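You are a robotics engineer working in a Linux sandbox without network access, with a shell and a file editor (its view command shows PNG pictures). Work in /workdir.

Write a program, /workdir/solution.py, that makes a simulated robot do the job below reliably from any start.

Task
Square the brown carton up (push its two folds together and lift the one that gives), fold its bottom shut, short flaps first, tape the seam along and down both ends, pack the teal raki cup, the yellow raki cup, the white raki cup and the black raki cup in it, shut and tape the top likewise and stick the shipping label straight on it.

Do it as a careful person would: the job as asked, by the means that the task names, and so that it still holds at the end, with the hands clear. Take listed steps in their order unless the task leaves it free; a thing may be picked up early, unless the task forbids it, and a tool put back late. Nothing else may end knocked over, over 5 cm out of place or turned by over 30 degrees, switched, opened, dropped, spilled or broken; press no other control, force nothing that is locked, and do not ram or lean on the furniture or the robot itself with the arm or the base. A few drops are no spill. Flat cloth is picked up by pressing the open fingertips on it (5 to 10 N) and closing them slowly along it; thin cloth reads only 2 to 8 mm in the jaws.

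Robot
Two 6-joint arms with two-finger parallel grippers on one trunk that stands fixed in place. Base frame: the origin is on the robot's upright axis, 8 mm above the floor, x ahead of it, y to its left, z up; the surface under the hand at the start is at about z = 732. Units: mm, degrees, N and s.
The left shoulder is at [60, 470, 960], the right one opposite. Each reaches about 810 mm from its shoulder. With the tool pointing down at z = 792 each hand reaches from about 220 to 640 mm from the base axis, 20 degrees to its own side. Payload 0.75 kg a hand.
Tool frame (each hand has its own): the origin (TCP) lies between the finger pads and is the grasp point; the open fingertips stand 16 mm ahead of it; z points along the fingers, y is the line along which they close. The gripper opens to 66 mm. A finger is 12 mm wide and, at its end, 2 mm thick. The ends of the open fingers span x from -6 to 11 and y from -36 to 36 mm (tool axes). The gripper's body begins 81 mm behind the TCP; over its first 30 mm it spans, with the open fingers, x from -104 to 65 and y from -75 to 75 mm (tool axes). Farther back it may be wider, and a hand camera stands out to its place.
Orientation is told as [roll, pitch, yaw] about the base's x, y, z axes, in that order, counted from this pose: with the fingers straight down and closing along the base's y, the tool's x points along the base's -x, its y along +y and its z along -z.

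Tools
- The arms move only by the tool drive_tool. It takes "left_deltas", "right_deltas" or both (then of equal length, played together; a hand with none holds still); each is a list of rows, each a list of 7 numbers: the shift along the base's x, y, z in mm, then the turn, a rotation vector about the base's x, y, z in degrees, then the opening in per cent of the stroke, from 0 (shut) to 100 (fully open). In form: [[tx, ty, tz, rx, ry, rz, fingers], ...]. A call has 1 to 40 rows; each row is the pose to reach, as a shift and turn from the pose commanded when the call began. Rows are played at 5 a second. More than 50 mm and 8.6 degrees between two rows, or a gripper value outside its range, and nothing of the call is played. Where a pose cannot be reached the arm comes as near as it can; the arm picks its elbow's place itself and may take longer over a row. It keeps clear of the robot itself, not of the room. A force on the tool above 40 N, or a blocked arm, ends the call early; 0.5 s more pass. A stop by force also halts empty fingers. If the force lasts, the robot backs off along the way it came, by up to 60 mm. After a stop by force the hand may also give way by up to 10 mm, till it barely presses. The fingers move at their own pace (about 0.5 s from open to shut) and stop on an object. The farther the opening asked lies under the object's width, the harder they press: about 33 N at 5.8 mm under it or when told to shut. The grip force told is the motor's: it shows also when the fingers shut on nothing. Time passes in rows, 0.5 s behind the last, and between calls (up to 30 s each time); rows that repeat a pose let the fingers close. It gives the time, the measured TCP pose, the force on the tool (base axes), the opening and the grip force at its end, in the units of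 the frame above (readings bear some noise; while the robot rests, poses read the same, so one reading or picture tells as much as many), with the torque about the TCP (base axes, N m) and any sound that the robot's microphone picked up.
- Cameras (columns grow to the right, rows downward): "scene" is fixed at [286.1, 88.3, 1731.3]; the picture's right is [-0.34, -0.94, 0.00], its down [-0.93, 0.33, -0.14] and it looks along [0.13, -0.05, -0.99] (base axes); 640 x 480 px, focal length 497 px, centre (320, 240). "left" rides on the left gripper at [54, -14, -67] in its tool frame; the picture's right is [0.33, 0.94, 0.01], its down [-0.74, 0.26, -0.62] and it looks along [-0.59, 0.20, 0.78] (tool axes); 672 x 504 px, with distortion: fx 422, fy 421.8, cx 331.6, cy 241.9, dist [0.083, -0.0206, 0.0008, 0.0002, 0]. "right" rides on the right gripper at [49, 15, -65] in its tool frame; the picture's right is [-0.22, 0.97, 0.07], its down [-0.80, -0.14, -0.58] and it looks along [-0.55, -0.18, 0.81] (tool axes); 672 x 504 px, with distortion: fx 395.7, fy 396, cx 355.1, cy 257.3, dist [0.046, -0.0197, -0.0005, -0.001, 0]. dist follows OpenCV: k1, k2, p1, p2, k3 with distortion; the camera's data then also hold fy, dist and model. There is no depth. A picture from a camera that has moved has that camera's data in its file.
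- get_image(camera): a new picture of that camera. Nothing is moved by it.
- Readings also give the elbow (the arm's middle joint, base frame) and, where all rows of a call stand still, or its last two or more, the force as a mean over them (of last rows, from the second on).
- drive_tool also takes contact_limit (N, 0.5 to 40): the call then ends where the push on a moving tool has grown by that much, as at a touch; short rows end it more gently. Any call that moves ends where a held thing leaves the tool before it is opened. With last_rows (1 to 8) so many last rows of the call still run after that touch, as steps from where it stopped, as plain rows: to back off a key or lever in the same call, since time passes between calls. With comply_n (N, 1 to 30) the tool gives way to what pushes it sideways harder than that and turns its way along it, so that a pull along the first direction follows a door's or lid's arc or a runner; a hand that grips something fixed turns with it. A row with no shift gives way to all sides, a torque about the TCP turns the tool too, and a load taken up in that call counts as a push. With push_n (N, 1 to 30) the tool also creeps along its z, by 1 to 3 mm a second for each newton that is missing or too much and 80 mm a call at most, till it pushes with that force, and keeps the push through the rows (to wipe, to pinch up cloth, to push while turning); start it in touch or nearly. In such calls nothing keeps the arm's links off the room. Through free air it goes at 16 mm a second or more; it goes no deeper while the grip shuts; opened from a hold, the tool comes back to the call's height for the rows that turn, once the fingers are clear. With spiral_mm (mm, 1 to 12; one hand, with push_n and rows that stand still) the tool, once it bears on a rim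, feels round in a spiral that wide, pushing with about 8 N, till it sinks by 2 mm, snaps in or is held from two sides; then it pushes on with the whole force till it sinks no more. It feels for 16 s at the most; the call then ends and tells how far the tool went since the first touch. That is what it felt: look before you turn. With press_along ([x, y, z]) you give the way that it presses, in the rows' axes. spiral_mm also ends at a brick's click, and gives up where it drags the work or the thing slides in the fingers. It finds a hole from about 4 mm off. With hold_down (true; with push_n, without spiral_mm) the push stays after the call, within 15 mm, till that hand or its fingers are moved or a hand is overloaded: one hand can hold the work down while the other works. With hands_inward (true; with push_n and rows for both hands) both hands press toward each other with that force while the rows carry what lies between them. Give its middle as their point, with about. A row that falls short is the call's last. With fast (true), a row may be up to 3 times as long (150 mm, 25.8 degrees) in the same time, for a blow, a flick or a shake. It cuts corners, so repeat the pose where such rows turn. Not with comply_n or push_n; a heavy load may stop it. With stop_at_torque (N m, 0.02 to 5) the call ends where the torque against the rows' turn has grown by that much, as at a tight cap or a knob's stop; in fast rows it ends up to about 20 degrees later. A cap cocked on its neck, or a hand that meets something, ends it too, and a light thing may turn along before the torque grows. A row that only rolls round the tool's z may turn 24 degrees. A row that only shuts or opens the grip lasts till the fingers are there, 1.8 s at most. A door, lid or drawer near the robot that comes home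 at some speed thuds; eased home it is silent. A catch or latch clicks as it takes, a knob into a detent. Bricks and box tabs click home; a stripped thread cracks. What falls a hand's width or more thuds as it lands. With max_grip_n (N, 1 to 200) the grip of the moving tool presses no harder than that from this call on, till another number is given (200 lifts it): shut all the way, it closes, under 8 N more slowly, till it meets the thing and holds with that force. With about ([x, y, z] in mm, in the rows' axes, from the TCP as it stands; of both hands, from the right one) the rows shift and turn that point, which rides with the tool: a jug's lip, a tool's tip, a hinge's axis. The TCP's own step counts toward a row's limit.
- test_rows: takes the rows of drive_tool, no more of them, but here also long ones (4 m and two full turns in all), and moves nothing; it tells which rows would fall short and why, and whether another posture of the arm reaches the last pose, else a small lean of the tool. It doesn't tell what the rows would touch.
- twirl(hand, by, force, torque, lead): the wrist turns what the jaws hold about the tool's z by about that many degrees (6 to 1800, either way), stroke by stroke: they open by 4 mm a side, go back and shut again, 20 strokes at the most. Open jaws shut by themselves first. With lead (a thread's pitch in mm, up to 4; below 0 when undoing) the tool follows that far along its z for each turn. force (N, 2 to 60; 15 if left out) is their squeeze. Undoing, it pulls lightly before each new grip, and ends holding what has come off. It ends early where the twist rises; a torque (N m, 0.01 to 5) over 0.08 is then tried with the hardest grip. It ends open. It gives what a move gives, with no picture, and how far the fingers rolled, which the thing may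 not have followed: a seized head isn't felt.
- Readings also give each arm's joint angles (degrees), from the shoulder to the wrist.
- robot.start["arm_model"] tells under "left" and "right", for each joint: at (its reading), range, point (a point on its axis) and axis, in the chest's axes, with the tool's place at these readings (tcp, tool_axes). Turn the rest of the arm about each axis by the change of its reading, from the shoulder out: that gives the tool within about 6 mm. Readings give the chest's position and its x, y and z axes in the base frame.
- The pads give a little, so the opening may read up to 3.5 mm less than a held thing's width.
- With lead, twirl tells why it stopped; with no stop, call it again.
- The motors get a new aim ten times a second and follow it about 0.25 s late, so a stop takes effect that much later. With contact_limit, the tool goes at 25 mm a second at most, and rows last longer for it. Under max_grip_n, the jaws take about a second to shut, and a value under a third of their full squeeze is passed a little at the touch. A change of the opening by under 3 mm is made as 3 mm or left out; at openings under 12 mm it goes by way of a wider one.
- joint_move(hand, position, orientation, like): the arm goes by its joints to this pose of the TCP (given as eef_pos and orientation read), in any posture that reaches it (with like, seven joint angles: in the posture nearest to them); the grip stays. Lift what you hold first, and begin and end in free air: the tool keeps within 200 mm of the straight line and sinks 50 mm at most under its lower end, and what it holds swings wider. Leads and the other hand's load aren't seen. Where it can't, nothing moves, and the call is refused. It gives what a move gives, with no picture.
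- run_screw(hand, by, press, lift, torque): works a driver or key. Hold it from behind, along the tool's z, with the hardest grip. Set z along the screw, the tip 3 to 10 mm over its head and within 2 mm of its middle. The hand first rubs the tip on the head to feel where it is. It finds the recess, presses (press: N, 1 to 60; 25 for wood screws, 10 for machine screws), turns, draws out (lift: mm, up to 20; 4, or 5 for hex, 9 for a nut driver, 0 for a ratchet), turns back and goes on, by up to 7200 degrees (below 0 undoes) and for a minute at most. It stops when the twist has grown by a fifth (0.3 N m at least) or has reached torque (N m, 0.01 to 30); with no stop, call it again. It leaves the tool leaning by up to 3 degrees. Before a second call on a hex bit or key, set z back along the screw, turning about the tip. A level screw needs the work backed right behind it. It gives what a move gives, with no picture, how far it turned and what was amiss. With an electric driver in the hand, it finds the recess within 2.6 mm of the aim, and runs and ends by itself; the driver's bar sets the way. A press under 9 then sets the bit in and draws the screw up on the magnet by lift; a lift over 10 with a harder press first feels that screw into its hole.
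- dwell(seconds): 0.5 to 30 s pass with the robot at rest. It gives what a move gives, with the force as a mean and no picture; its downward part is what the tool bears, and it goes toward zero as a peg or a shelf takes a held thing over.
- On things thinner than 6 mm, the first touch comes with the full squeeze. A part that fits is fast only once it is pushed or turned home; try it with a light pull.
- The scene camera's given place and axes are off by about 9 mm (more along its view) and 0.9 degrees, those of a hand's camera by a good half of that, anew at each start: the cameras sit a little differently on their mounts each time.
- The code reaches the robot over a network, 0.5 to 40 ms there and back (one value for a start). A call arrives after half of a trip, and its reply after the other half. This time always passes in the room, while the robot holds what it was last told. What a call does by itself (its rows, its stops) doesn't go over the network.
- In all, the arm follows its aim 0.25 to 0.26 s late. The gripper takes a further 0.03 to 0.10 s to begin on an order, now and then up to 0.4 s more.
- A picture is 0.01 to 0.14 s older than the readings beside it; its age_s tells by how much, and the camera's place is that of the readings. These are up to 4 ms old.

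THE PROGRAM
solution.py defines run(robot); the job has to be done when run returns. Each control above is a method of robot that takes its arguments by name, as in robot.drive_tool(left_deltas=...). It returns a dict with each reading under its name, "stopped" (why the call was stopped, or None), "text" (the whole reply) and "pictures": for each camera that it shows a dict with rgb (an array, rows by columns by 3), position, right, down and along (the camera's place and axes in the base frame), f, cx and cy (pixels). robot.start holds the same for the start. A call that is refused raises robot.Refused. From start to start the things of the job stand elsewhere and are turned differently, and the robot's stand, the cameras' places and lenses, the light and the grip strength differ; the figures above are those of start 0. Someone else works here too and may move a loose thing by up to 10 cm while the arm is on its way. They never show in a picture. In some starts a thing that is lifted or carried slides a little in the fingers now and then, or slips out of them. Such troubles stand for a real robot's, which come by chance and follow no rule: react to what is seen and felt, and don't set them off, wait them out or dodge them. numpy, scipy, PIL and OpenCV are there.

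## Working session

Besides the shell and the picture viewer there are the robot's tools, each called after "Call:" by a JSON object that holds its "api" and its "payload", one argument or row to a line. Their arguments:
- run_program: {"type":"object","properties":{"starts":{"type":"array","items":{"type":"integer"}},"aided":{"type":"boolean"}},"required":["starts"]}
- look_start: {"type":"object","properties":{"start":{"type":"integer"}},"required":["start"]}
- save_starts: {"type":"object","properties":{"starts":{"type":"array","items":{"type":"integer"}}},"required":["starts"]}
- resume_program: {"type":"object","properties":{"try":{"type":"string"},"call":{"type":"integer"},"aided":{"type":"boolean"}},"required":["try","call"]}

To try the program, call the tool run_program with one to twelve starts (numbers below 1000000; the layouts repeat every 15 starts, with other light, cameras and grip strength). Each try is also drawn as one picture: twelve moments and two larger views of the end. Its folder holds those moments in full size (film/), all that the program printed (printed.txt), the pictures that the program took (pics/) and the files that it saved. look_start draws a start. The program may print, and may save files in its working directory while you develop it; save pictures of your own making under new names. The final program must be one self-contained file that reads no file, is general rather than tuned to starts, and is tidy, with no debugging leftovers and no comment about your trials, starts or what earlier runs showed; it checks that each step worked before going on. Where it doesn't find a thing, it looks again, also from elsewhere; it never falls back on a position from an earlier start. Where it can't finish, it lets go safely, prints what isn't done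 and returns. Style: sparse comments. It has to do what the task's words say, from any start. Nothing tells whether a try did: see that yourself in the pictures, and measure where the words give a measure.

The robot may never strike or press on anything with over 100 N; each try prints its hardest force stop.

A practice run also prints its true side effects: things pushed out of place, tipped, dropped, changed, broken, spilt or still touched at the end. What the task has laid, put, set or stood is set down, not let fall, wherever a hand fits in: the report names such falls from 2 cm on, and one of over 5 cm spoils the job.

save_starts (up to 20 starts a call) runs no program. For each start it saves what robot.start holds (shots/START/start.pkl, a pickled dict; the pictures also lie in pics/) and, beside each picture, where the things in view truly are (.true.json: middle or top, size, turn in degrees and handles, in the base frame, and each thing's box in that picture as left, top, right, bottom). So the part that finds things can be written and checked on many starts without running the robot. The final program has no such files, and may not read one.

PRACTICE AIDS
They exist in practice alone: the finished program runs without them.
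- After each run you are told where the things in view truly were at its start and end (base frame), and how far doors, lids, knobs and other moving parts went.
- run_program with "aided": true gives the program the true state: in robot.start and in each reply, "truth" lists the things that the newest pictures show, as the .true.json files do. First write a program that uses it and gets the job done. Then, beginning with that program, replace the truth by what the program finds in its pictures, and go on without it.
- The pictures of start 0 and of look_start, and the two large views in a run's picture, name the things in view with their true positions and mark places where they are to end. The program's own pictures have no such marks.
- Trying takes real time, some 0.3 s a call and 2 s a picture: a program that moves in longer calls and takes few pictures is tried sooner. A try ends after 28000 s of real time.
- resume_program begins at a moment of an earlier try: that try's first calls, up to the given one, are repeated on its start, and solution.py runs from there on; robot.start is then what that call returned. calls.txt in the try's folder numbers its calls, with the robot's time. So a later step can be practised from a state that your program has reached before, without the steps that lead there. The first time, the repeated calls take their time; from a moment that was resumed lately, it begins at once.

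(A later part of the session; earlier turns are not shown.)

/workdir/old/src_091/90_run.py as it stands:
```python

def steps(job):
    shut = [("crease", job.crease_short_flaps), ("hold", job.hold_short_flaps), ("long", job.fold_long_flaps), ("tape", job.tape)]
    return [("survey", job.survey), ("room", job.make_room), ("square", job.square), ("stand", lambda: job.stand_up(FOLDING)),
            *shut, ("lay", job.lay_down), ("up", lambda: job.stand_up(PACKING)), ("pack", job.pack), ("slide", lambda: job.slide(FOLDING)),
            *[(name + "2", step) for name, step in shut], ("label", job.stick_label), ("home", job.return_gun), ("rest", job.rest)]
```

```bash
cd /workdir && cat src/80_job.py | sed -n 520,770p; cat src/90_run.py
```

```text
        for folds in ([0, 15, 30, 45, 60, 75, 90, 102], [80, 102]):
            bend(folds, 3)
            bend([80, 55])
        bend([50], gap=15)
        self.see_carton()
        if self.carton.folds[LEFT] < 30:
            raise Failed("the short flaps do not bend")

    def hold_short_flaps(self):
        """Ends with the left hand on both of them."""
        def plan(carton):
            spans = [short_span(carton, fold) for fold in (56, 70, 85, 100)]
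            holds = [short_hold(carton, fold) for fold in (56, 70, 85, 96)]
            self.reach(right, [short_hold(carton, 56, 15)] + holds, 60, ("carton", "arm"))
            self.reach(left, [shift(-40 * carton.pose[:3, 0]) @ short_span(carton, 56, 30)] + spans, STROKE, ("carton", "arm"))
            return carton, spans, holds

        left, right = self.arms
        carton, spans, holds = self.close_in(plan, self.arms)
        self.move(right.to(holds, push=-4 * Z), step=4)
        self.move(left.to(short_span(carton, 56, 8)), step=8)
        self.move(left.to(spans, push=-2 * Z), step=4)
        self.move(left.to(spans[-1], push=-10 * Z))
        self.move(right.to(shift(along(carton.pose, [60, 0, 40])) @ right.target), step=10)
        rep(self, 'span')  # DEV
        self.put_carton(carton.but(folds=(0, 100, 0, 100)), carton)

    def fold_long_flaps(self):
        """Folds them over the short flaps, and by them turns the carton to where it is taped."""
        def take(arm, folds):
            side, fold = sides[arm], carton.folds[sides[arm]]
            folds = np.maximum(folds, fold)
            slants[arm] = self.reach(arm, {slant: np.r_[
                long_pinch(carton, side, fold, slant, vec(70, 0)), long_pinch(carton, side, folds, slant),
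                long_pinch(turning, side, 44, slant), long_pinch(turned, side, ends[arm], slant)]
                for slant in (55, 48, 42, 62, 35)}, 30, ("carton", "arm"))
            self.move(arm.to(long_pinch(carton, side, fold, slants[arm])), step=7)
            self.grasp(arm, "long flap", 1.2, 6)
            bend(arm, carton, folds)

        def leg(arm, shape, folds):
            poses = long_pinch(shape, sides[arm], np.array(folds), slants[arm])
            twist = -np.clip(6 * np.array(folds), 0, 200)[..., None] * shape.wall(sides[arm])[..., :3, 0]
            return arm.to(poses, push=np.c_[np.tile(-2 * Z, (len(poses), 1)), twist])

        def bend(arm, shape, folds):
            self.move(leg(arm, shape, folds), step=6)

        def release(arm, fold):
            self.move(arm.to(arm.target))
            self.open(arm, 20)
            self.move(arm.to(long_pinch(turned, sides[arm], fold, slants[arm], 70)), step=10)

        left, right = self.arms
        carton, turned = self.carton, self.standing(TAPING[self.carton.sealed])
        turning = carton.but(pose=shift(0, 0, vec(5, 5, 5, 5, 5, 0)) @ between(carton.pose, turned.pose, 6))
        sides, slants = {left: BACK, right: FRONT}, {}
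        ends = {left: vec(47, 52), right: vec(60, 75, 88)}
        take(right, [10, 20, 30, 38])
        if left.push.any():
            self.move(left.to(shift(0, 0, 100) @ left.target), step=6)
            self.move(left.to(shift(along(carton.pose, [-80, 0, 40])) @ left.target))
        self.put_carton(*[shape.but(folds=folds) for folds in (HALF_SHUT, CREASED) for shape in (carton, turned)])
        take(left, [10, 20, 32, 44])
        self.move(*[leg(arm, turning, [44] * 6) for arm in self.arms], step=7)
        rep(self, 'turned')  # DEV
        bend(right, turned, [*ends[right], 65, 42])
        release(right, 42)
        bend(left, turned, ends[left])
        self.put_carton(*[turned.but(shear=90, folds=folds) for folds in (SHUT, HALF_SHUT, CREASED)])
        seam = seam_of(turned)
        self.reach(right, [press(seam, -40, 5, h, 0, 55) for h in (85, 0)], STROKE, ("carton", "arm"))
        self.move(right.to(press(seam, -40, 5, 36, 0, 55), push=-4 * Z), step=5)
        release(left, 52)
        self.press_shut(seam, -40, 0, 55)
        self.move(right.to(press(seam, -40, 0, 70, 0, 55)), step=6)
        self.see_carton()

    def press_shut(self, seam, s, stagger, pitch):
        """The right hand comes down on both long flaps, then draws its fingertips straight toward the seam."""
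        for across, force in ((61, 10), (52, 11), (43, 13), (35, 15), (28, 18)):
            pose = press(seam, s, 0, 0, atan2(stagger, across), pitch)
            self.move(self.right.to(pose, norm([stagger, across]), -force * Z), step=5)
        rep(self, 'pressed', self.right)  # DEV

    def present_gun(self):
        """Brings the gun to the carton and sees how it sits in the hand."""
        left, right = self.arms
        self.rest(right)
        self.park_gun(self.stations())
        self.take_gun([TAPING_PITCH])
        seam = seam_of(self.carton)
        self.reach(left, gun_on(seam, *np.r_[TAPE_READY[:1], TAPE_ON[:4]].T[:3]) @ left.grip, 0, ("carton", "arm"), (0,), 4)
        gun = at(left.target @ inv(left.grip), [150, 0, -29])
        views = [self.look(right, gun, along(seam, eye)) for eye in ([210, -210, 60], [40, -280, 80])]
        grip, fit = find_grip(self.picture(left), views, left.pose)
        self.robot.log('grip', gfmt(grip), round(fit, 2), self.robot.truth and gfmt(true_grip(self)))  # DEV
        if fit < 1.1:
            raise Failed("the tape gun sits badly in the hand")
        self.carry_gun(grip)
        self.move(left.to(shift(60 * seam[:3, 1]) @ left.target), step=8)

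    def taping_grip(self, seam):
        """The grip on the gun, canted about the roller as little as brings its whole way within reach."""
        way = gun_on(seam, *np.vstack([TAPE_READY, TAPE_UP, TAPE_ON, TAPE_OFF]).T[:3])
        grips = shift(ROLLER) @ turn(1, vec(0, 2.5, -2.5, 5, -5)) @ shift(-ROLLER) @ self.left.grip
        eases = [min(self.rate(self.left, way @ grip, 0, ("carton", "arm"), (0,))[0], 5) for grip in grips]
        self.robot.log('cant', np.array(eases))  # DEV
        if max(eases) < -2:
            raise Failed("the seam is out of reach")
        return grips[np.argmax(eases)]

    def tape(self):
        def done():
            return self.carton.folds[BACK] > 80 and taped(self.views, self.carton)

        if self.carton.folds[BACK] < 80:
            self.set_up(TAPING[self.carton.sealed])
        if not done():
            self.present_gun()
            self.see_carton()
            self.lay_tape(seam_of(self.carton))
            self.lay_gun(self.things["gun"])
            self.see_carton()
        STATE['red'] = []; taped(self.views, self.carton); self.robot.log('red', STATE['red'])  # DEV
        if not done():
            raise Failed("the tape does not lie all along the seam")

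    def lay_tape(self, seam):
        """Rolls it up one end, along the seam and down the other end, while the right hand holds the flaps; cuts it."""
        def roll(*way, step=3):
            s, h, lean, forward, up = np.vstack(way).T
            poses, force = gun_on(seam, s, h, lean) @ grip, along(seam, vec(forward, 0, up))
            twist = np.cross(at(seam, vec(s, 0, h)) - origin(poses), force)
            self.move(left.to(poses, push=np.c_[force, twist]), step=step)
            rollerlog(self, f'{s[-1]} {h[-1]} {lean[-1]}', roller())  # DEV
            return self.heard

        def roller():
            return at(inv(seam) @ left.pose @ inv(grip), ROLLER)

        left, right = self.arms
        grip = self.taping_grip(seam)
        self.reach(right, press(seam, 42, 0, vec(85, 0), 23, 44), STROKE, ("carton", "arm"), (0,))
        self.press_shut(seam, 42, 26, 44)
        roll(TAPE_READY, step=8)
        give = 0
        for h in (-40, *range(-40, -17, 3)):
            sticks = "rip" in roll([give - 110, h, -29, 4.5, 0])
            # What the gun gives in the grip is missing from the push.
            give = np.clip(roller()[0] + 106, 0, 16)
            if sticks:
                break
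        else:
            raise Failed("the tape does not stick")
        self.put_carton(*[self.carton.but(folds=folds) for folds in (SHUT, TAPED)])
        self.guesses.reverse()  # DEV
        roll([give - 110, h + 5, -29, 4.5, 0])
        roll(TAPE_UP[:2] + [give, 0, 0, 0, 0], TAPE_UP[2:])
        self.move(right.to([press(seam, 48, 0, 25, 42, 44), press(seam, 30, -56, 35, 48, 40)]), step=8)
        self.move(right.to(press(seam, -10, -48, 20, 55, 35), 0), step=12)
        self.move(right.to(press(seam, -10, -48, 0, 55, 35), push=-18 * Z), step=5)
        rep(self, 'side', right)  # DEV
        roll(TAPE_ON, step=4)
        for h in range(-27, -40, -3):
            # The more the gun gives, the lower the roller already is.
            if roll([110, h, 66, -5, -1]) or roller() @ (X + Z) < 68:
                break
        for lean in range(60, 14, -5):
            if "snap" in roll([110, h - 2, lean, -3, 0]):
                break
        roll(TAPE_OFF, step=6)
        self.move(right.to(press(seam, -10, -48, 70, 55, 35)), step=6)

    # The label

    def take_label(self):
        arm, (s, h) = self.right, LABEL_PEEL.T
        self.rest(self.left)
        holds = {(pitch, askew): label_pinch(s, 0, h, pitch, askew) for askew in (0, 15, 25) for pitch in (20, 27, 34)}
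        hold = holds[self.approach("label", arm, holds, 24, (0, 180))]
        way = self.things["label"] @ hold
        self.move(arm.to(way[1:3]), step=5)
        self.open(arm, 0, max_grip_n=200)
        self.move(arm.to(way[3:]), step=5)
        arm.hold("label", balls=LABEL_SHAPE)
        lablog(self, 'peeled')  # DEV

    def stick_label(self):
        def plan(carton):
            spots = {aside: seam_of(carton) @ shift(0, aside, 0) for aside in (-26, 26)}
            spot = spots[self.reach(right, {k: spot @ straight for k, spot in spots.items()}, 0, ("carton", "arm"), step=4)]
            self.face(left, origin(spot) + 60 * Z, along(spot, [30, 0, 240]))
            return spot

        left, right = self.arms
        s, h, pitch = LABEL_LAY.T
        straight = label_pinch(s, 0, h, pitch, 0)
        if not right.held:
            self.take_label()
        spot = self.close_in(plan, [left])
        roll = 180 * (right.pose[:3, 0] @ (spot @ straight[0])[:3, 0] < 0)
        (slid, aside, askew), fit = find_pinch(self.picture(left), right.pose @ turn(2, roll))
        lablog(self, f'over {slid:.1f} {aside:.1f} {askew:.1f} fit {fit:.2f}', spot)  # DEV
        if fit < 0.3:
            right.hold(None)
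            raise Failed("the label is not in the hand")
        way = spot @ label_pinch(s + slid, aside, h, pitch, askew)
        self.reach(right, way, 0, ("carton", "arm"), step=4)
        self.move(right.to(way[:-2]), step=4)
        self.dab_label(spot, [(25, 0)])
        self.open(right, 8)
        right.hold(None)
        self.label = spot
        self.move(right.to(way[-2:]), step=4)
        self.move(left.to(shift(0, 0, 50) @ left.target), step=6)

    def dab_label(self, label, points):
        """Presses on the points in turn, and stays on the last; a stroke would drag the carton along."""
        s, aside, h = np.vstack([(*points[0], 50), *[(*point, h) for point in points for h in (12, 0, 12)]]).T
        ways = {pitch: press(label, s, aside, h, -90, pitch) for pitch in (72, 60)}
        way = ways[self.reach(self.left, ways, 0, ("carton", "arm"))]
        for k in range(2, len(way), 3):
            self.move(self.left.to(way[k - 2:k]), step=8)
            self.move(self.left.to(way[k], push=-7 * Z), step=3)
            rep(self, 'dab', self.left)  # DEV

    def see_label(self):
        """The label's pose on the carton; it has to lie straight and within the top."""
        self.see_carton()
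        top = seam_of(self.carton)
        label = inv(top) @ self.label
        crooked = wrap(heading(label), 180)
        self.robot.log('label', origin(label), round(crooked, 1)); lablog(self, 'true', top)  # DEV
        overhang = np.abs(at(label, LABEL_OUTLINE[0])[:, :2]) - vec(LENGTH, WIDTH) / 2 - CARD
        if abs(crooked) > 8 or overhang.max() > 0:
            raise Failed("the label does not lie straight on the carton")
        return top @ place(*origin(label), crooked)

    def smooth_label(self):
        self.rest(self.right)
        self.dab_label(self.see_label(), [(9, 0), (-9, 0), (-27, 0), (-45, 24), (-45, -24), (45, -24), (45, 24)])
        self.move(self.left.to(shift(0, 0, 50) @ self.left.target), step=6)
        self.see_label()
def steps(job):
    return [("look over the table", job.survey),
            ("square the carton up", job.set_up, FOLDING),
            ("fold its bottom shut", job.shut),
            ("tape its bottom", job.tape),
            ("turn it over", job.turn_over),
            *[(f"pack the {name} cup", job.pack, name) for name in CUPS],
            ("fold its top shut", job.shut),
            ("tape its top", job.tape),
            ("stick the label on", job.stick_label),
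            ("smooth the label down", job.smooth_label),
            ("put the tape gun back", job.return_gun),
            ("take the hands away", job.rest)]


def run(robot):
    job = Job(robot)
    left = steps(job)
    try:
        while left:
            job.attempt(*left[0][1:])
            del left[0]
    except (Failed, robot.Refused) as failure:
        print(f"Stopped because {failure}. Not done:", ", ".join(step[0] for step in left))
```

```bash
cd /workdir && cat src/50_things.py src/60_holds.py
```

```text
# ------------------------------------------------------------------ things

LEAFLET_SLOPE = 54.0
SLOTS = [stroke((x, end * 50, 12), (x, end * 110, 12)) for x in (42, 48) for end in (-1, 1)]

CUP_HEIGHT, CUP_RADIUS = 50.0, 24.0
CUP_BOXES = [([-21, -21, 0], [21, 21, 52])]
CUP_OUTLINE = [ring(0, 0, CUP_HEIGHT - 1, 21.7), ring(0, 0, CUP_HEIGHT - 1, 18)]
# Its edges: height, radius, the way that they face along the axis.
CUP_RINGS = ((0, 15.5, -1), (13.5, 24, -1), (38, 24.5, 0), (50, 22.7, 1))

# The gun's x runs along its handle, its y toward the side of the roll.
GUN_LIES = 29.0
GUN_MIDDLE, ROLLER = vec(114, 15, -2), vec(234, -33, 0)
GUN_OUTLINE = [ring(130, 26, 24.5, 54), ring(130, 26, 24.5, 38), ring(234, -33, 25, 12), rectangle(-61, -11, 66, 11, 12)]
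GUN_IN_HAND = [ring(130, 26, 24.5, 54)[13:24], ring(130, 26, -22.5, 54)[17:24], stroke((71, -6, 13), (71, 6, 13)),
               stroke((55, 20, -25), (55, 40, -25))]
GUN_PLATE = [stroke(*vec([56, 160, 238, 231, 191, 56, 56], [40, 39, -31, -41, -31, -14, 40], -29))]
GUN_BOXES = [([-61, -12, -16], [70, 12, 16]), ([66, -28, -29], [184, 80, 29]), ([180, -45, -29], [246, 10, 29])]

LABEL_LIES = 75.0
LABEL_OUTLINE = [rectangle(-57, -38, 57, 38, 0)]
LABEL_MARGIN = rectangle(-53, -35, 53, 35, 0)
FEEDER_BOXES = [([-35, -60, -75], [86, 60, 1]), ([-57, -38, -3], [57, 38, 1])]


def level(z, middle=(450, 80), half=(270, 600), cell=2.0):
    return grid(*[m + np.arange(-h, h + 1, cell) for m, h in zip(middle, half)], [z])[:, :, 0]


def find_leaflet(spots):
    """The frame in the middle of the leaflet's foot, its x pointing away from the robot."""
    spots = spots[(spots[:, 2] > 790) & (spots[:, 0] > 560)]
    yaws = np.arange(-40, 40, 0.5)
    feet = at(turn(2, -yaws), spots)
    feet[..., 0] -= (feet[..., 2] - 700) * cos(LEAFLET_SLOPE) / sin(LEAFLET_SLOPE)
    on = np.abs(feet[..., 0] - np.median(feet[..., 0], 1)[:, None]) < 3
    k = on.sum(1).argmax()
    x, y, _ = feet[k, on[k]].T
    return turn(2, yaws[k]) @ shift(x.mean(), np.percentile(y, [1, 99]).mean(), 700)


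def bare_table(views, points):
    """Where most views show the table's own colour."""
    votes = -0.3
    for view in views:
        r, g, b = np.moveaxis(cv2.blur(view.tones, (3, 3)), 2, 0)
        grey = (r < 1.27 * b) & (b < 1.25 * r) & (g > 0.42)
        steep = unit(origin(view.pose) - points)[..., 2] ** 2
        votes += steep * view.sample(points, np.float32(1.5 * grey - 0.5) * view.clear)
    return votes > 0


def brownness(view, backdrop):
    """1 where the picture shows card, -1 where it does not, 0 where that cannot be told."""
    r, g, b = np.moveaxis(cv2.blur(view.tones, (3, 3)), 2, 0)
    weight = np.clip((r - 1.27 * b) / 0.08, -1, 1)
    pixels = grid(np.arange(2, len(r), 4), np.arange(2, len(r.T), 4))[..., ::-1]
    far = at(view.pose, 3000 * view.bearings(pixels)).reshape(pixels.shape[:2] + (3,))
    doubtful = cv2.resize(np.uint8(hidden(backdrop, far, origin(view.pose))), r.shape[::-1]) > 0
    doubtful |= (r > 1.6 * g + 0.1) | (g > 2.1 * b + 0.15)
    return np.where(doubtful, np.minimum(weight, 0), weight) * view.clear


def agreement(views, backdrop, carton):
    """How well the carton covers the brown in the views (up to 1)."""
    weights = [brownness(view, backdrop) for view in views]
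    brown, known = [np.maximum(w, 0) for w in weights], [np.abs(w) for w in weights]
    panels, around = [corners([(pose[None], half + more) for pose, half in carton.panels()]) for more in (0, 12)]
    inside = cover(views, brown, panels)[0]
    return inside / (cover(views, brown, around)[0] + cover(views, known, panels)[0] - inside + 500)


def fit_carton(views, backdrop, guesses, spread, wander=0):
    """The carton that best covers the brown in the views, and how well it does.

    The spread is that of x, y, z, heading and shear. With wander it is also sought that far off.
    """
    weights = [brownness(view, backdrop) for view in views]
    small = [cv2.resize(weight, None, fx=0.25, fy=0.25, interpolation=cv2.INTER_AREA) for weight in weights]

    def varied(carton, values):
        pose = shift(origin(carton.pose) + values[..., :3]) @ turn(2, values[..., 3]) @ shift(-origin(carton.pose))
        loose = carton.shear > FLAT and not carton.sealed
        return carton.but(pose=pose @ carton.pose, shear=carton.shear + loose * values[..., 4])

    def covered(carton, values, maps):
        return cover(views, maps, corners(varied(carton, values).panels()))

    def improved(carton, maps, share, rounds):
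        def score(values):
            return covered(carton, values, maps) - 40 * ((values / np.maximum(spread, 1)) ** 2).sum(1)
        return varied(carton, climb(score, np.zeros(5), share * vec(*spread), rounds))

    if wander:
        steps = np.arange(-wander, wander + 1, 30)
        tries = grid(steps, steps, [0], np.arange(-90, 90, 22.5), [0]).reshape(-1, 5)
        guesses = [varied(guess, tries[covered(guess, tries, small).argmax()]) for guess in guesses]
    guesses = [improved(improved(guess, small, 1, 12), small, 0.6, 12) for guess in guesses]
    still = np.zeros((1, 5))
    carton = improved(max(guesses, key=lambda guess: covered(guess, still, small)), weights, 0.25, 16)
    return carton, agreement(views, backdrop, carton)


def find_flat_carton(views, backdrop, z, z_spread):
    guess = Carton.lying(place(430, 210, z, -90), FLAT)
    carton, fit = fit_carton(views, backdrop, [guess], (12, 12, z_spread, 8, 0), 240)
    middle = carton.pose @ turn(0, -90)
    bases = middle @ turn(2, vec(0, 180)) @ turn(0, 90) @ inv(Carton.lying(np.eye(4), FLAT).pose)
    return bases[contrast(views, SLOTS, bases).argmax()], fit


def sharpened(views, outline, pose, spread=(1.5, 1.5, 0, 1.5)):
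    values = climb(lambda v: contrast(views, outline, pose @ place(*v.T)), np.zeros(4), vec(*spread), 10)
    return pose @ place(*values)


def colour_at(views, points):
    seen = np.vstack([view.sample(points[None], view.tones)[view.sample(points[None], view.clear) > 0]
                      for view in views])
    return np.median(seen, 0) + 0.01 if len(seen) else np.full(3, np.nan)


def taped(views, carton):
    """Whether tape, redder or shinier than card, shows all along the top seam and down both ends."""
    seam = seam_of(carton)
    faces = [(seam @ shift((LENGTH / 2 + CARD) * end, 0, 0) @ turn(1, 90 * end), end * vec(10, 20, 30)) for end in (-1, 1)]
    for face, places in faces + [(seam, range(-85, 86, 17))]:
        view = max(views, key=lambda view: unit(origin(view.pose) - origin(face)) @ face[:3, 2])
        for s in places:
            r, g, _ = np.divide(*[colour_at([view], at(face, grid(s + np.r_[-3:4], y, [0]).reshape(-1, 3)))
                                  for y in (np.r_[-14:15], np.r_[-50:-34, 34:50])])
            STATE.setdefault('red', []).append(round(100 * r ** 1.5 / g) if r > 0 else 0)  # DEV
            if r ** 1.5 < 1.05 * g:
                return False
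    return True


def find_gun(views, points):
    pose, fit = best_place(views, GUN_OUTLINE, points + (GUN_LIES + 22) * Z, np.arange(-180, 180, 2.0))
    return sharpened(views, GUN_OUTLINE, pose @ shift(0, 0, -22), (1.5, 1.5, 0, 0.7)), fit


def gun_grip(x, z, pitch):
    """A hand on the gun's handle, in the gun's frame."""
    return shift(x, 0, z) @ turn(1, 90 + pitch) @ turn(2, 180)


def find_grip(own, others, hand):
    """How the gun has slid and swung in the hand, from that hand's view and others of its plate."""
    def score(values):
        poses = hand @ inv(shift(0, values[:, 3], 0) @ gun_grip(*values.T[:3]))
        return contrast([own], GUN_IN_HAND, poses) + 2 * contrast(others, GUN_PLATE, poses, 2)

    for view in (own, *others):
        view.unmask()
    tries = grid(np.arange(20, 61, 1.5), np.arange(-9, 10, 1.5), np.arange(22, 66, 1.0), [-3, 0]).reshape(-1, 4)
    best = climb(score, tries[score(tries).argmax()], vec(1, 1, 1, 1))
    return shift(0, best[3], 0) @ gun_grip(*best[:3]), score(best[None])[0]


def find_label(views, points):
    pose, fit = best_place(views, LABEL_OUTLINE, points, np.arange(-90, 90, 3.0))
    return sharpened(views, LABEL_OUTLINE, pose), fit


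def label_pinch(s, aside, h, pitch, askew):
    """A hand on the label's end, in the label's frame."""
    return pointing(vec(s, aside, h), 0, pitch, 90) @ shift(TIP) @ turn(1, askew) @ shift(-TIP)


def find_pinch(view, hand):
    """How far the label has slid along and aside and turned in the hand, and how well it shows."""
    def poses(values):
        s, aside, askew, droop = values.T
        return hand @ inv(label_pinch(s - 43, aside, 0, -droop, askew))

    def score(values, reach):
        margin = at(poses(values), LABEL_MARGIN)
        return contrast([view], LABEL_OUTLINE, poses(values), reach) - view.sample(margin, brown).mean(-1)

    view.unmask()
    brown = np.float32(view.tones[..., 0] > 1.3 * view.tones[..., 2])
    tries = grid(np.arange(-12, 7, 3), np.arange(-12, 13, 3), np.arange(-40, 41, 2), [16]).reshape(-1, 4)
    best = climb(lambda values: score(values, 1.2), tries[score(tries, 3).argmax()], vec(1.5, 1.5, 1.5, 3))
    return best[:3], score(best[None], 1.2)[0]


def cup_name(colour):
    r, g, b = colour
    if g > 1.35 * r + 0.03:
        return "teal"
    if r > 1.7 * b + 0.08:
        return "yellow"
    return "white" if g > 0.45 else "black"


def find_cup(views, points, name, taken):
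    """The foot of the upright cup of that colour, outside the boxes that are taken, and how well it shows."""
    fit, _ = search(views, CUP_OUTLINE, points + (CUP_HEIGHT - 1) * Z, [0])
    fit[gap_to(taken, points + 25 * Z) < 10] = 0
    peaks = np.argwhere((fit == ndimage.maximum_filter(fit, 21)) & (fit > 0.15))
    for k in sorted(map(tuple, peaks), key=lambda k: -fit[k])[:6]:
        foot = sharpened(views, CUP_OUTLINE, shift(points[k]), (1, 1, 0, 0))
        if cup_name(colour_at(views, at(foot, ring(0, 0, CUP_HEIGHT, 19.8)))) == name:
            return foot, fit[k]
    return None, 0


def cup_likeness(views, poses, reach):
    """How sharply the views show a cup's edges, and its brown sleeve between them, at each of the poses."""
    z, radius, end = np.repeat(CUP_RINGS, 24, 0).T
    out = vec(cos(15 * np.arange(len(z))), sin(15 * np.arange(len(z))), 0)
    points, tangents = at(poses, radius[:, None] * out + z[:, None] * Z), along(poses, np.cross(Z, out))
    sleeve = at(poses, 24 * out + (17 + 0.35 * z[:, None]) * Z)
    total, count = 0, 20
    for view in views:
        eye = unit(origin(view.pose) - points)
        side, face = (along(poses, out) * eye).sum(-1) > 0, end * (poses[:, None, :3, 2] * eye).sum(-1) > 0.5
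        seen = (side | face) * view.sample(points, view.clear)
        shades = cv2.GaussianBlur(np.log(view.tones + 0.08), (0, 0), 0.7 * reach)
        a, b = [view.sample(points + step * unit(np.cross(tangents, eye)), shades) for step in (-reach, reach)]
        not_brown = view.sample(sleeve, np.float32(view.tones[..., 0] < 1.5 * view.tones[..., 2]))
        total, count = total + (seen * (np.tanh(1.5 * norm(a - b)) - 0.5 * side * not_brown)).sum(-1), count + seen.sum(-1)
    return total / count


def tumbled(x, y, z, yaw, tilt):
    """A cup over a point of the table, its mouth tilted from up toward the yaw."""
    return place(x, y, z + CUP_RADIUS, yaw) @ turn(1, tilt) @ shift(0, 0, -CUP_HEIGHT / 2)


def tilt_of(cup):
    return 90 - 90 * round(cup[2, 2])


def find_fallen_cup(views, points):
    """The pose of a cup that lies or stands, either way up, at one of the points, and how well it shows."""
    turns = [(yaw, 90) for yaw in range(0, 360, 12)] + [(0, 0), (0, 180)]
    tries = [np.c_[points, np.tile(angles, (len(points), 1))] for angles in turns]
    fits = [cup_likeness(views, tumbled(*values.T), 2.5) for values in tries]
    best = np.array([climb(lambda v: cup_likeness(views, tumbled(*v.T), 1.2), tries[k][fits[k].argmax()], vec(2, 2, 0.5, 4, 1), 10)
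                     for k in np.argsort(np.max(fits, 1))[-6:]])
    fits = cup_likeness(views, tumbled(*best.T), 1.2)
    STATE['fits'] = np.c_[best, 100 * fits]  # DEV
    x, y, _, yaw, tilt = best[fits.argmax()]
    return tumbled(x, y, points[0, 2], yaw, 90 * round(tilt / 90)), fits.max()


def brown_spot(views, backdrop, points, allowed):
    """The allowed point of a grid that the views agree most to be brown, and how much they do."""
    seen = [view.sample(points, brownness(view, backdrop)) for view in views]
    brown = allowed * ndimage.gaussian_filter(np.sum(seen, 0) / (np.abs(seen).sum(0) + 0.5), 2)
    return points[np.unravel_index(brown.argmax(), brown.shape)], brown.max()
# ------------------------------------------------- how the hands take hold

TAPING_PITCH = 49
GUN_HOLDS = {pitch: shift(0, 0, vec(110, 0)) @ gun_grip(49, 0, pitch) for pitch in (TAPING_PITCH, 57, 66, 75, 85)}
GUN_SHAPE = np.array([[x, 0, 0, 18] for x in range(-50, 70, 25)] + [[205, -15, 0, 27], [234, -33, 0, 20]]
                     + [[130 + 30 * cos(a), 26 + 30 * sin(a), 0, 33] for a in range(0, 360, 60)])
CUP_SHAPE = [[0, 0, z, 25] for z in (17, 33)]
LABEL_SHAPE = [[x, 0, z, 25] for x in (-20, 20) for z in (25, 60, 95)]

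# The roller's way: along the seam, above the top, the gun's lean, its push along and up.
TAPE_READY = np.array([[-150, 0, -12, 0, 0], [-122, -40, -29, 0, 0]])
TAPE_UP = np.array([[-110, -15, -29, 4.5, 2], [-110, 0, -28, 4.5, 2], [-109, 14, -27, 3, 2], [-99, 17, -25, 3, 1],
                    [-99, 12, -23, 3, -5], [-88, 12, -20, 2, -13]])
TAPE_ON = np.array([[-70, 12, -5, 1, -10], [-30, 12, 10, 1, -10], [30, 12, 25, 1, -10], [75, 12, 42, 1, -10],
                    [90, 12, 52, 1, -9], [104, 16, 60, 1, -1], [115, 12, 66, 1, 0], [115, -4, 66, 0.5, -1],
                    [110, -5, 66, -3, -1], [110, -12, 66, -4, -1], [110, -23, 66, -4.5, -1]])
TAPE_OFF = np.array([[130, -30, 50, 0, 0], [170, -20, 50, 0, 0], [170, 60, 30, 0, 0]])


# The way of the fingertips that hold the label: along it from its middle, above it, their pitch.
LABEL_PEEL = np.array([[-78, 40], [-70, 0], [-43, 0], [-45, 3], [-60, 10], [-85, 30], [-100, 70], [-100, 110]])
LABEL_LAY = np.array([[-39, 80, 10], [-37, 45, 5], [-37, 35, 5], [-38, 28, 8], [-39, 20, 13], [-40, 12, 20], [-41, 8, 27],
                      [-70, 9, 27], [-100, 60, 27]])


def poke(base, u, w, side, lean, opening, tilt=0):
    """A hand leaning in from one side (1: right), its lower fingertip u along and w above the base."""
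    return base @ shift(u, 0, w) @ turn(0, tilt) @ pointing([0, 0, 0], 90 + 90 * side, 90 - lean, 90 * side) \
        @ shift(0, opening / 2, 0)


def left_fold(base, gap=0, up=0):
    return poke(base, -LENGTH / 2 - 1.5 - gap, up, -1, 45, 0)


def right_fold(base, shear, lean=20, tilt=0, gap=0, up=0):
    return poke(base, LENGTH / 2 + WIDTH * cos(shear) + gap, CARD + WIDTH * sin(shear) + up, 1, lean, STROKE, tilt)


def lip_pinch(carton, slant, fold=0, pitch=0, back=0, side=BACK):
    """The fingers on both faces of an open long flap, in its middle, slanting in from the left."""
    hand = frame([0, 0, 0], [(1 - side) * sin(slant), -cos(slant), 0], X) @ shift(0, 0, -back)
    return carton.flap(side, fold) @ shift(0, 56, 0) @ turn(0, pitch) @ hand


def dab(arm, points):
    """The fingertips on the points, as steeply as the arm can reach them."""
    out = (points - arm.shoulder)[..., :2]
    pitch = np.interp(norm(out), [590, 650, 710], [78, 63, 49])
    return pointing(points, atan2(out[..., 1], out[..., 0]), pitch, 90 * arm.sign)


def tipping(start, end, angles, foot, lift):
    """Poses of a carton that goes from one spot to another as it tips (0: mouth up, 90: lying, 180: mouth down)."""
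    spots = np.concatenate([[start], between(start, end, len(angles) - 1)])
    heights = np.maximum(foot * cos(angles), -OPEN_HEIGHT * cos(angles)) + (WIDTH / 2 + CARD) * sin(angles)
    return spots @ shift(0, 0, heights + lift) @ turn(0, angles)


def short_push(carton, side, fold, gap=0):
    """One finger's pad on the outside of a short flap; the finger's side would slide on it."""
    out, sign = carton.wall(side)[:3, 2], 2 - side
    return pointing(at(carton.flap(side, fold), [0, 60, 2 + gap]), atan2(-out[1], -out[0]), 55,
                    sign * np.interp(fold, [45, 85], [90, 118])) @ shift(0, 11 * sign, 0)


def short_hold(carton, fold, gap=0):
    """Both fingertips on the right flap, from far out."""
    return pointing(at(carton.flap(RIGHT, fold), [0, 40, 5 + gap]), heading(carton.pose) + 180, 30)


def short_span(carton, fold, gap=0):
    """From above, with one fingertip on each short flap."""
    x, y = carton.pose[:3, 0], carton.pose[:3, 1]
    return frame(at(carton.flap(LEFT, fold), [0, 62.5, 2 + gap]) + 34 * x - 5 * y, -Z, y) @ shift(-TIP)


def long_pinch(carton, side, fold, slant, back=0):
    """The fingers on both faces of a long flap, near its corner."""
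    return carton.flap(side, fold) @ frame([77, 52, 0], [-sin(slant), -cos(slant), 0], -Y) @ shift(0, 0, -back)


def clasp(carton, around, gap):
    """Both fingertips on the left wall, steeply enough for their pads to grip it."""
    return carton.wall(LEFT) @ pointing(vec(max(-45, 25 * sin(around) - 61), 0, 3 + gap), around, 77)


def pivot(carton, askew, pitch, gap):
    """The shut fingers opposite the clasp, for the carton to turn about."""
    return pointing(origin(carton.wall(RIGHT) @ shift(45, 0, 5 + gap)), heading(carton.pose) + 180 + askew, pitch)


def seam_of(carton):
    """The frame in the middle of the shut mouth, its x toward the left wall."""
    return carton.pose @ place(0, 0, SHUT_HEIGHT, 180)


def press(seam, s, aside, h, askew, pitch):
    return seam @ pointing(vec(s, aside, h + 6 * cos(pitch)), askew, pitch)


def gun_on(seam, s, h, lean):
    return seam @ shift(s, 0, h) @ turn(1, lean) @ frame([0, 0, 0], Y, -Z) @ shift(-ROLLER)


def cup_pinch(side, tilt):
    """The fingers on both sides of a cup's wall, toward the cup's y (side 1) or -y."""
    return shift(0, 19.5 * side, CUP_HEIGHT - 1) @ turn(1, 180 - tilt) @ shift(-TIP[0], 0, 0)


def cup_clasp(slant, roll, spin=0):
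    """The fingers round a cup's sleeve, slanting from its mouth (0) toward its foot (180)."""
    return shift(0, 0, 27) @ turn(2, spin) @ turn(1, 180 - slant) @ turn(2, roll) @ shift(0, 0, -4 - abs(spin) / 5)


CUP_RIGHTING = [cup_clasp(43, 0), cup_clasp(48, 180)]


def down_into(carton, berth):
    """The ways of a cup down to its place in the carton, leaning so that the gripper misses the flaps."""
    u, w = np.sign(berth)
    spot = carton.pose @ place(*berth, 6 - SHUT_HEIGHT, 90 * w)
    return [spot @ shift(0, 0, vec(180, 110, 25, 3)) @ turn(0, vec(lean, lean / 2, 0, 0) - 6 * u * w) @ turn(1, vec(6, 3, 0, 0))
            for lean in (0, 14, -14)]
```

```bash
cd /workdir && cat src/70_bench.py src/40_carton.py src/45_vision.py
```

```text
# -------------------------------------------------------- what stands where

CUPS = ("teal", "yellow", "white", "black")
MAP_CELL = 4
MAP = level(0, half=(270, 680), cell=MAP_CELL)
# A point of the table and where to look at it from.
TABLE_LOOKS = {
    "left": [(450, 560, -60, -30, 310), (450, 390, -60, 40, 300), (440, 200, -80, 130, 300), (440, 60, 60, 160, 260)],
    "right": [(400, -420, -40, -20, 310), (440, -270, -60, -80, 300), (330, -120, 0, -120, 290),
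              (520, -120, -130, -140, 280), (440, 100, -40, -170, 290)]}


class Bench(Motion):
    """Knows where the things on the table are, and keeps that up by looking."""

    def __init__(self, robot):
        super().__init__(robot)
        self.table = 742.0
        self.carton = self.bare = self.gun_home = self.label = None
        self.things, self.berths, self.guesses, self.views, self.lost = {}, {}, [], [], []

    def put(self, name, pose):
        self.things[name] = pose
        self.room[name] = [box(pose, *b) for b in {"gun": GUN_BOXES, "label": FEEDER_BOXES}.get(name, CUP_BOXES)]

    def put_carton(self, carton, *others):
        """Notes how the carton should be now, and how else it may be."""
        self.carton, self.guesses, self.room["carton"] = carton, [carton, *others], carton.panels()

    def put_table(self, top, leaflet, half_width):
        self.room["table"] = [box(np.eye(4), [100, -1900, 600], [1200, 1900, top])]
        self.room["leaflet"] = [box(leaflet @ turn(1, -LEAFLET_SLOPE), [0, -half_width, -200], [400, half_width, 0])]

    def rest(self, *arms):
        for arm in arms or self.arms:
            self.go(arm, REST, STROKE)

    def scan(self, arms):
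        views = []
        for arm in arms:
            views += [self.look(arm, vec(x, y, self.table), vec(*eye)) for x, y, *eye in TABLE_LOOKS[arm.name]]
            self.rest(arm)
        return views

    def survey(self):
        self.put_table(845, shift(530, 290, 700), 620)
        for arm in self.arms:
            self.anchor(arm)
        self.rest()
        views, slanted = self.scan(self.arms), []
        for arm in self.arms:
            for q in SURVEY[arm.name]:
                self.go(arm, vec(*q))
                slanted.append(self.picture(arm))
            self.rest(arm)
        leaflet = find_leaflet(calibrate(self.arms, views + slanted))
        self.put_table(self.table, leaflet, 300)
        base, fit = find_flat_carton(views, self.backdrop(), self.table, 6)
        if fit < 0.85:
            raise Failed("the flat carton is not to be seen")
        self.table = base[2, 3] + 1
        self.put_table(self.table, leaflet, 300)
        self.put_carton(Carton.lying(shift(Z) @ base, FLAT))
        for name in ("gun", "label") + CUPS:
            if not self.spot(name, views + slanted, level(self.table)):
                self.seek(name)
        self.gun_home = self.things["gun"]
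        points = MAP + self.table * Z
        known = gap_to(self.obstacles(("table", "leaflet", "trunk", "label")), points + 5 * Z) < 25
        self.bare = ndimage.binary_closing(bare_table(views + slanted, points) | known, iterations=4)

    def backdrop(self):
        """What may show brown without being the carton: the leaflet and the floor before the table."""
        return self.room["leaflet"] + [box(np.eye(4), [-900, -2000, 700], [230, 2000, self.table - 10])]

    def find(self, name, views, points):
        """The thing's pose at one of the points of the table, and how well the views show it."""
        if name == "gun":
            return find_gun(views, points)
        if name == "label":
            return find_label(views, points + LABEL_LIES * Z)
        return find_cup(views, points, name, self.obstacles(("table", "trunk", "carton") + CUPS))

    def spot(self, name, views, points, within=np.inf):
        """Notes the thing's place if the views show it, no farther than within from where it was."""
        pose, fit = self.find(name, views, points)
        self.robot.log('spot', name, len(views), fmt(pose), round(fit, 2), off(self, name, pose))  # DEV
        least = 0.3 if name in CUPS and len(views) > 1 else 0.2
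        found = fit > least and distance(self.things.get(name, pose), pose) < within
        if found:
            self.put(name, pose)
        return found

    def around(self, name):
        return level(self.table, origin(self.things[name])[:2], (300, 300) if name == "gun" else (170, 170))

    def nearest_arm(self, point):
        return min(self.arms, key=lambda arm: norm(point - arm.shoulder) + 150 * (arm is self.left))

    def spot_fallen(self, name, views):
        """Likewise for a cup that is not upright, by its brown sleeve where the table was bare."""
        if name not in CUPS or self.bare is None:
            return False
        known = [(pose, half + 8) for pose, half in self.obstacles(("table", "trunk", "label", name))]
        point, brown = brown_spot(views, known + self.backdrop(), MAP + (self.table + 30) * Z, self.bare)
        self.robot.log('brown', point, round(brown, 2))  # DEV
        if brown < 0.1:
            return False
        arm = self.nearest_arm(point)
        views = [self.look(arm, point, vec(x, y * arm.sign, z)) for x, y, z in ((-120, 0, 170), (20, -120, 170), (20, 70, 200))]
        pose, fit = find_fallen_cup(views, level(self.table, point[:2], (18, 18), 3).reshape(-1, 3))
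        self.robot.log('fallen', at(pose, [0, 0, 25]), pose[:3, 2], round(fit, 2), cuplog(self, name))  # DEV
        if fit > 0.3:
            self.put(name, pose)
        return fit > 0.3

    def spot_packed(self, name):
        """Notes where the cup is in the open carton, if a look into it shows it."""
        pose, floor = self.carton.pose, self.table + 2 * CARD
        self.rest(self.left)
        views = [self.look(self.right, at(pose, [u, 0, -20]), along(pose, [30 - u, w, 280]))
                 for u, w in ((-40, -30), (40, 0), (0, 30))]
        cup, fit = find_cup(views, level(floor, origin(pose)[:2], (130, 130)), name, [])
        if fit < 0.4:
            points = grid(np.arange(-70, 71, 4), np.arange(-44, 45, 4), [floor - pose[2, 3]]).reshape(-1, 3)
            cup, fit = find_fallen_cup(views, at(pose, points[self.elbow_room(points) > 44]))
        self.robot.log('inside', at(cup, [0, 0, 25]), cup[:3, 2], round(fit, 2), cuplog(self, name))  # DEV
        berth = at(inv(pose) @ cup, CUP_HEIGHT / 2 * Z)
        if fit >= 0.4 and (np.abs(berth[:2]) < [LENGTH / 2, WIDTH / 2]).all():
            self.berths[name] = berth
        return name in self.berths

    def elbow_room(self, points):
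        """How far points in the carton are from the middle of the nearest cup in it."""
        return np.min([norm(points[..., :2] - berth[:2]) for berth in (200 * X, *self.berths.values())], 0)

    def seek(self, name):
        """Looks for a thing from above its last place, then all over the table."""
        if name in self.things:
            middle = at(self.things[name], GUN_MIDDLE if name == "gun" else 20 * Z)
            arm = self.nearest_arm(middle)
            views = [self.look(arm, middle, vec(x, -80 * arm.sign, 270)) for x in (-100, 20)]
            if self.spot(name, views, self.around(name)) or self.spot_fallen(name, views):
                return
        self.rest()
        views = self.scan(self.arms)
        if not (self.spot(name, views, level(self.table)) or self.spot_fallen(name, views)):
            raise Failed(f"the {name} is not to be seen")

    def approach(self, name, arm, holds, opening, rolls=(0,)):
        """Brings the hand before a thing, ready for one of the holds {key: poses in the thing's frame}."""
        def come():
            return self.reach(arm, {k: self.things[name] @ poses for k, poses in holds.items()}, opening, (name,), rolls)

        for _ in range(4):
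            thing, key = self.things[name], come()
            if self.spot(name, [self.picture(arm)], self.around(name), 12):
                return key
            self.seek(name)
            if distance(thing, self.things[name]) < 12:
                return come()
        raise Failed(f"the {name} does not stay in its place")

    def see_carton(self):
        """Finds the carton anew, near one of the guesses."""
        carton = self.carton
        for wander in (90, 240):
            middle = origin(carton.pose)
            views = [self.look(arm, middle, vec(x, -y * arm.sign, z)) for arm in self.arms if not arm.held
                     for x, y, z in ((-90, 150, 390), (0, 330, 280))]
            if self.label is not None and not self.spot_label(views, wander):
                continue
            carton, fit = fit_carton(views, self.backdrop(), self.guesses, (15, 15, 0, 6, 5))
            if fit < 0.925:
                other, better = fit_carton(views, self.backdrop(), self.guesses, (15, 15, 0, 6, 5), wander)
                carton, fit = (other, better) if better > fit + 0.02 else (carton, fit)
            self.robot.log('carton', fmt(carton.pose), round(carton.shear), carton.folds.round(), round(fit, 2), coff(self, carton))  # DEV
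            if fit > 0.85:
                self.views = views
                return self.put_carton(carton)
        raise Failed("the carton does not look as it should")

    def spot_label(self, views, wander):
        """Notes where the label is on the carton, and masks it in the views, as it would not pass for card."""
        label, fit = find_label(views, level(self.label[2, 3], origin(self.label)[:2], (wander + 100,) * 2))
        r, _, b = colour_at(views, at(label, LABEL_MARGIN))
        found = fit > 0.3 and r < 1.27 * b
        self.robot.log('label fit', round(fit, 2), round(r / b, 2))  # DEV
        if found:
            self.label = label
            for view in views:
                view.mask(at(label, 1.1 * LABEL_OUTLINE[0]))
        return found

    def close_in(self, plan, arms):
        """Brings the hands before the carton as plan does, and sees that it is still there."""
        for _ in range(3):
            carton = self.carton
            chosen = plan(carton)
            fit = agreement([self.picture(arm) for arm in arms], self.backdrop(), carton)
            self.robot.log('close in', round(fit, 2))  # DEV
            if fit > 0.8:
                return chosen
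            self.see_carton()
            if distance(carton.pose, self.carton.pose) < 8:
                return plan(self.carton)
        raise Failed("the carton does not stay in its place")

    def spare(self, points, busy, ignore):
        """How far points of the table are from its edge, from things on it and from the busy boxes."""
        cells = (points[..., :2] - MAP[0, 0, :2]) / MAP_CELL
        bare = ndimage.map_coordinates(ndimage.distance_transform_edt(self.bare), np.moveaxis(cells, -1, 0), order=1)
        return np.minimum(MAP_CELL * bare, gap_to(self.obstacles(("table", "trunk") + ignore) + list(busy), points))
# ------------------------------------------------------------------ carton

LENGTH, WIDTH, CARD, FLAP = 190.0, 140.0, 3.5, 70.8
SHUT_HEIGHT, OPEN_HEIGHT = 47.5, 116.4
FRONT, RIGHT, BACK, LEFT = SIDES = range(4)
CREASES = (45.7, 41.7, 45.7, 41.7)
FLAT = 2.0
# The folds to which the flaps spring back: the short ones creased, then the front one, then all.
CREASED, HALF_SHUT, SHUT, TAPED = (0, 56, 0, 56), (41, 87, 5, 87), (48, 87, 48, 87), (90, 90, 90, 90)


class Carton:
    """Its frame lies in the middle: x toward the right wall, y toward the back wall, z toward the mouth.

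    The mouth is the end that is worked on. The folds are its four flaps' angles; the other end is open or sealed.
    """

    def __init__(self, pose, shear, folds=(0, 0, 0, 0), sealed=False):
        self.pose, self.shear, self.folds, self.sealed = pose, shear, np.array(folds, float), sealed

    @staticmethod
    def lying(base, shear):
        """The carton with the middle of its front wall on base and the mouth toward that frame's -y."""
        return Carton(base @ shift(WIDTH / 2 * cos(shear), 0, CARD + WIDTH / 2 * sin(shear)) @ turn(0, 90), shear)

    @property
    def base(self):
        return self.wall(FRONT) @ turn(0, 180) @ shift(0, 0, -CARD / 2)

    @property
    def foot(self):
        return SHUT_HEIGHT if self.sealed else OPEN_HEIGHT

    def but(self, **changes):
        return Carton(**{**vars(self), **changes})

    def wall(self, side):
        """The frame in the middle of a wall's card: z outward, y toward the mouth."""
        if side % 2:
            middle = place(LENGTH / 2, 0, 0, self.shear)
        else:
            middle = shift(-WIDTH / 2 * vec(cos(self.shear), sin(self.shear), 0))
        return self.pose @ turn(2, side // 2 * 180) @ middle @ turn(0, 90) @ shift(0, 0, CARD / 2)

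    def flap(self, side, fold=None, end=1):
        """The frame in the middle of a flap's crease: z outward, y toward its free edge."""
        fold = self.folds[..., side] if fold is None else fold
        return self.wall(side) @ turn(2, 90 - 90 * end) @ shift(0, CREASES[side], 0) @ turn(0, -fold)

    def panels(self):
        boxes = []
        for side in SIDES:
            half = vec((WIDTH if side % 2 else LENGTH) / 2, CREASES[side], CARD / 2)
            boxes.append((self.wall(side), half))
            for hinge in (self.flap(side), self.flap(side, 90 * self.sealed, -1)):
                boxes.append((hinge @ shift(0, FLAP / 2, 0), vec(half[0] - 2.9, FLAP / 2, CARD / 2)))
        return boxes
# ------------------------------------------------------------------ vision

CORNERS = grid([-1, 1], [-1, 1], [-1, 1]).reshape(-1, 3)


def corners(boxes):
    return [at(pose, CORNERS * half) for pose, half in boxes]


def ring(x, y, z, radius):
    angles = np.arange(0, 361, 10)
    return vec(x + radius * cos(angles), y + radius * sin(angles), z)


def stroke(*points):
    return np.vstack([np.linspace(a, b, int(norm(np.subtract(b, a)) / 4) + 2) for a, b in zip(points, points[1:])])


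def rectangle(x0, y0, x1, y1, z):
    return stroke((x0, y0, z), (x1, y0, z), (x1, y1, z), (x0, y1, z), (x0, y0, z))


def edges(outline):
    """The middles and directions of the short pieces that make up a list of lines."""
    a, b = np.vstack([line[:-1] for line in outline]), np.vstack([line[1:] for line in outline])
    long = norm(b - a) > 0.1
    return (a + b)[long] / 2, unit(b - a)[long]


def climb(score, start, spread, rounds=16, count=50):
    """The values near start that score best; score rates many rows of values at once."""
    random = np.random.default_rng(0)
    best, scatter = np.zeros(len(start)), np.eye(len(start))
    for _ in range(rounds):
        tries = random.multivariate_normal(best, scatter, count)
        good = tries[np.argsort(score(start + tries * spread))[-count // 5:]]
        scatter = 0.5 * scatter + 0.5 * (good - best).T @ (good - best) / len(good)
        best = good.mean(0)
    return start + best * spread


def edge_map(views, points):
    """Edges that the views agree on in a level grid of points, as complex numbers of twice their angle."""
    total, count = 0, 0.7
    for view in views:
        seen = ndimage.binary_erosion(view.sample(points, view.clear) > 0, iterations=2)
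        picture = view.sample(points, cv2.GaussianBlur(np.sqrt(view.tones), (0, 0), 1))
        slope = (cv2.Sobel(picture, -1, 0, 1) + 1j * cv2.Sobel(picture, -1, 1, 0)) ** 2
        slope = slope.mean(-1)
        total, count = total + seen * slope / (np.abs(slope) + 0.04), count + seen
    return total / count


def search(views, outline, points, yaws):
    """How well the outline fits at each of a level grid of points, and at which of the yaws."""
    found = edge_map(views, points)
    cell = points[1, 0, 0] - points[0, 0, 0]
    middles, directions = edges(outline)
    reach = int(norm(middles[:, :2]).max() / cell) + 3
    fits = []
    for yaw in yaws:
        where, d = np.round(at(turn(2, yaw), middles) / cell).astype(int) + reach, along(turn(2, yaw), directions)
        stamp = np.zeros((2 * reach + 1,) * 2, complex)
        np.add.at(stamp, (where[:, 0], where[:, 1]), (d[:, 1] + 1j * d[:, 0]) ** 2 / len(d))
        fits.append(ndimage.gaussian_filter(fftconvolve(found, stamp[::-1, ::-1], "same").real, 0.6))
    return np.max(fits, 0), np.asarray(yaws)[np.argmax(fits, 0)]


def best_place(views, outline, points, yaws):
    fit, yaw = search(views, outline, points, yaws)
    k = np.unravel_index(fit.argmax(), fit.shape)
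    return place(*points[k], yaw[k]), fit[k]


def contrast(views, outline, poses, reach=0.8):
    """How sharply the pictures change across a level outline at each of the poses."""
    middles, directions = edges(outline)
    sides = [at(poses, middles + side * np.cross(directions, Z)) for side in (-reach, reach)]
    total = 0
    for view in views:
        inner, outer = [np.sqrt(view.sample(side, view.tones)) for side in sides]
        total += (np.tanh(3 * norm(inner - outer)) * view.sample(sides[0], view.clear)).mean(-1)
    return total / len(views)


def cover(views, weights, solids):
    """The sum of each view's weights under the outline of convex solids, for many tries of them at once."""
    total = np.zeros(len(solids[0]))
    for view, weight in zip(views, weights):
        scale = len(weight) / len(view.rgb)
        drawn = [np.int32(((view.project(solid) + 0.5) * scale - 0.5) * 16) for solid in solids]
        for k in range(len(total)):
            mask = np.zeros(weight.shape, np.uint8)
            for solid in drawn:
                cv2.fillConvexPoly(mask, cv2.convexHull(solid[k]), 1, shift=4)
            total[k] += cv2.mean(weight, mask)[0] * cv2.countNonZero(mask) / scale ** 2
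    return total
```

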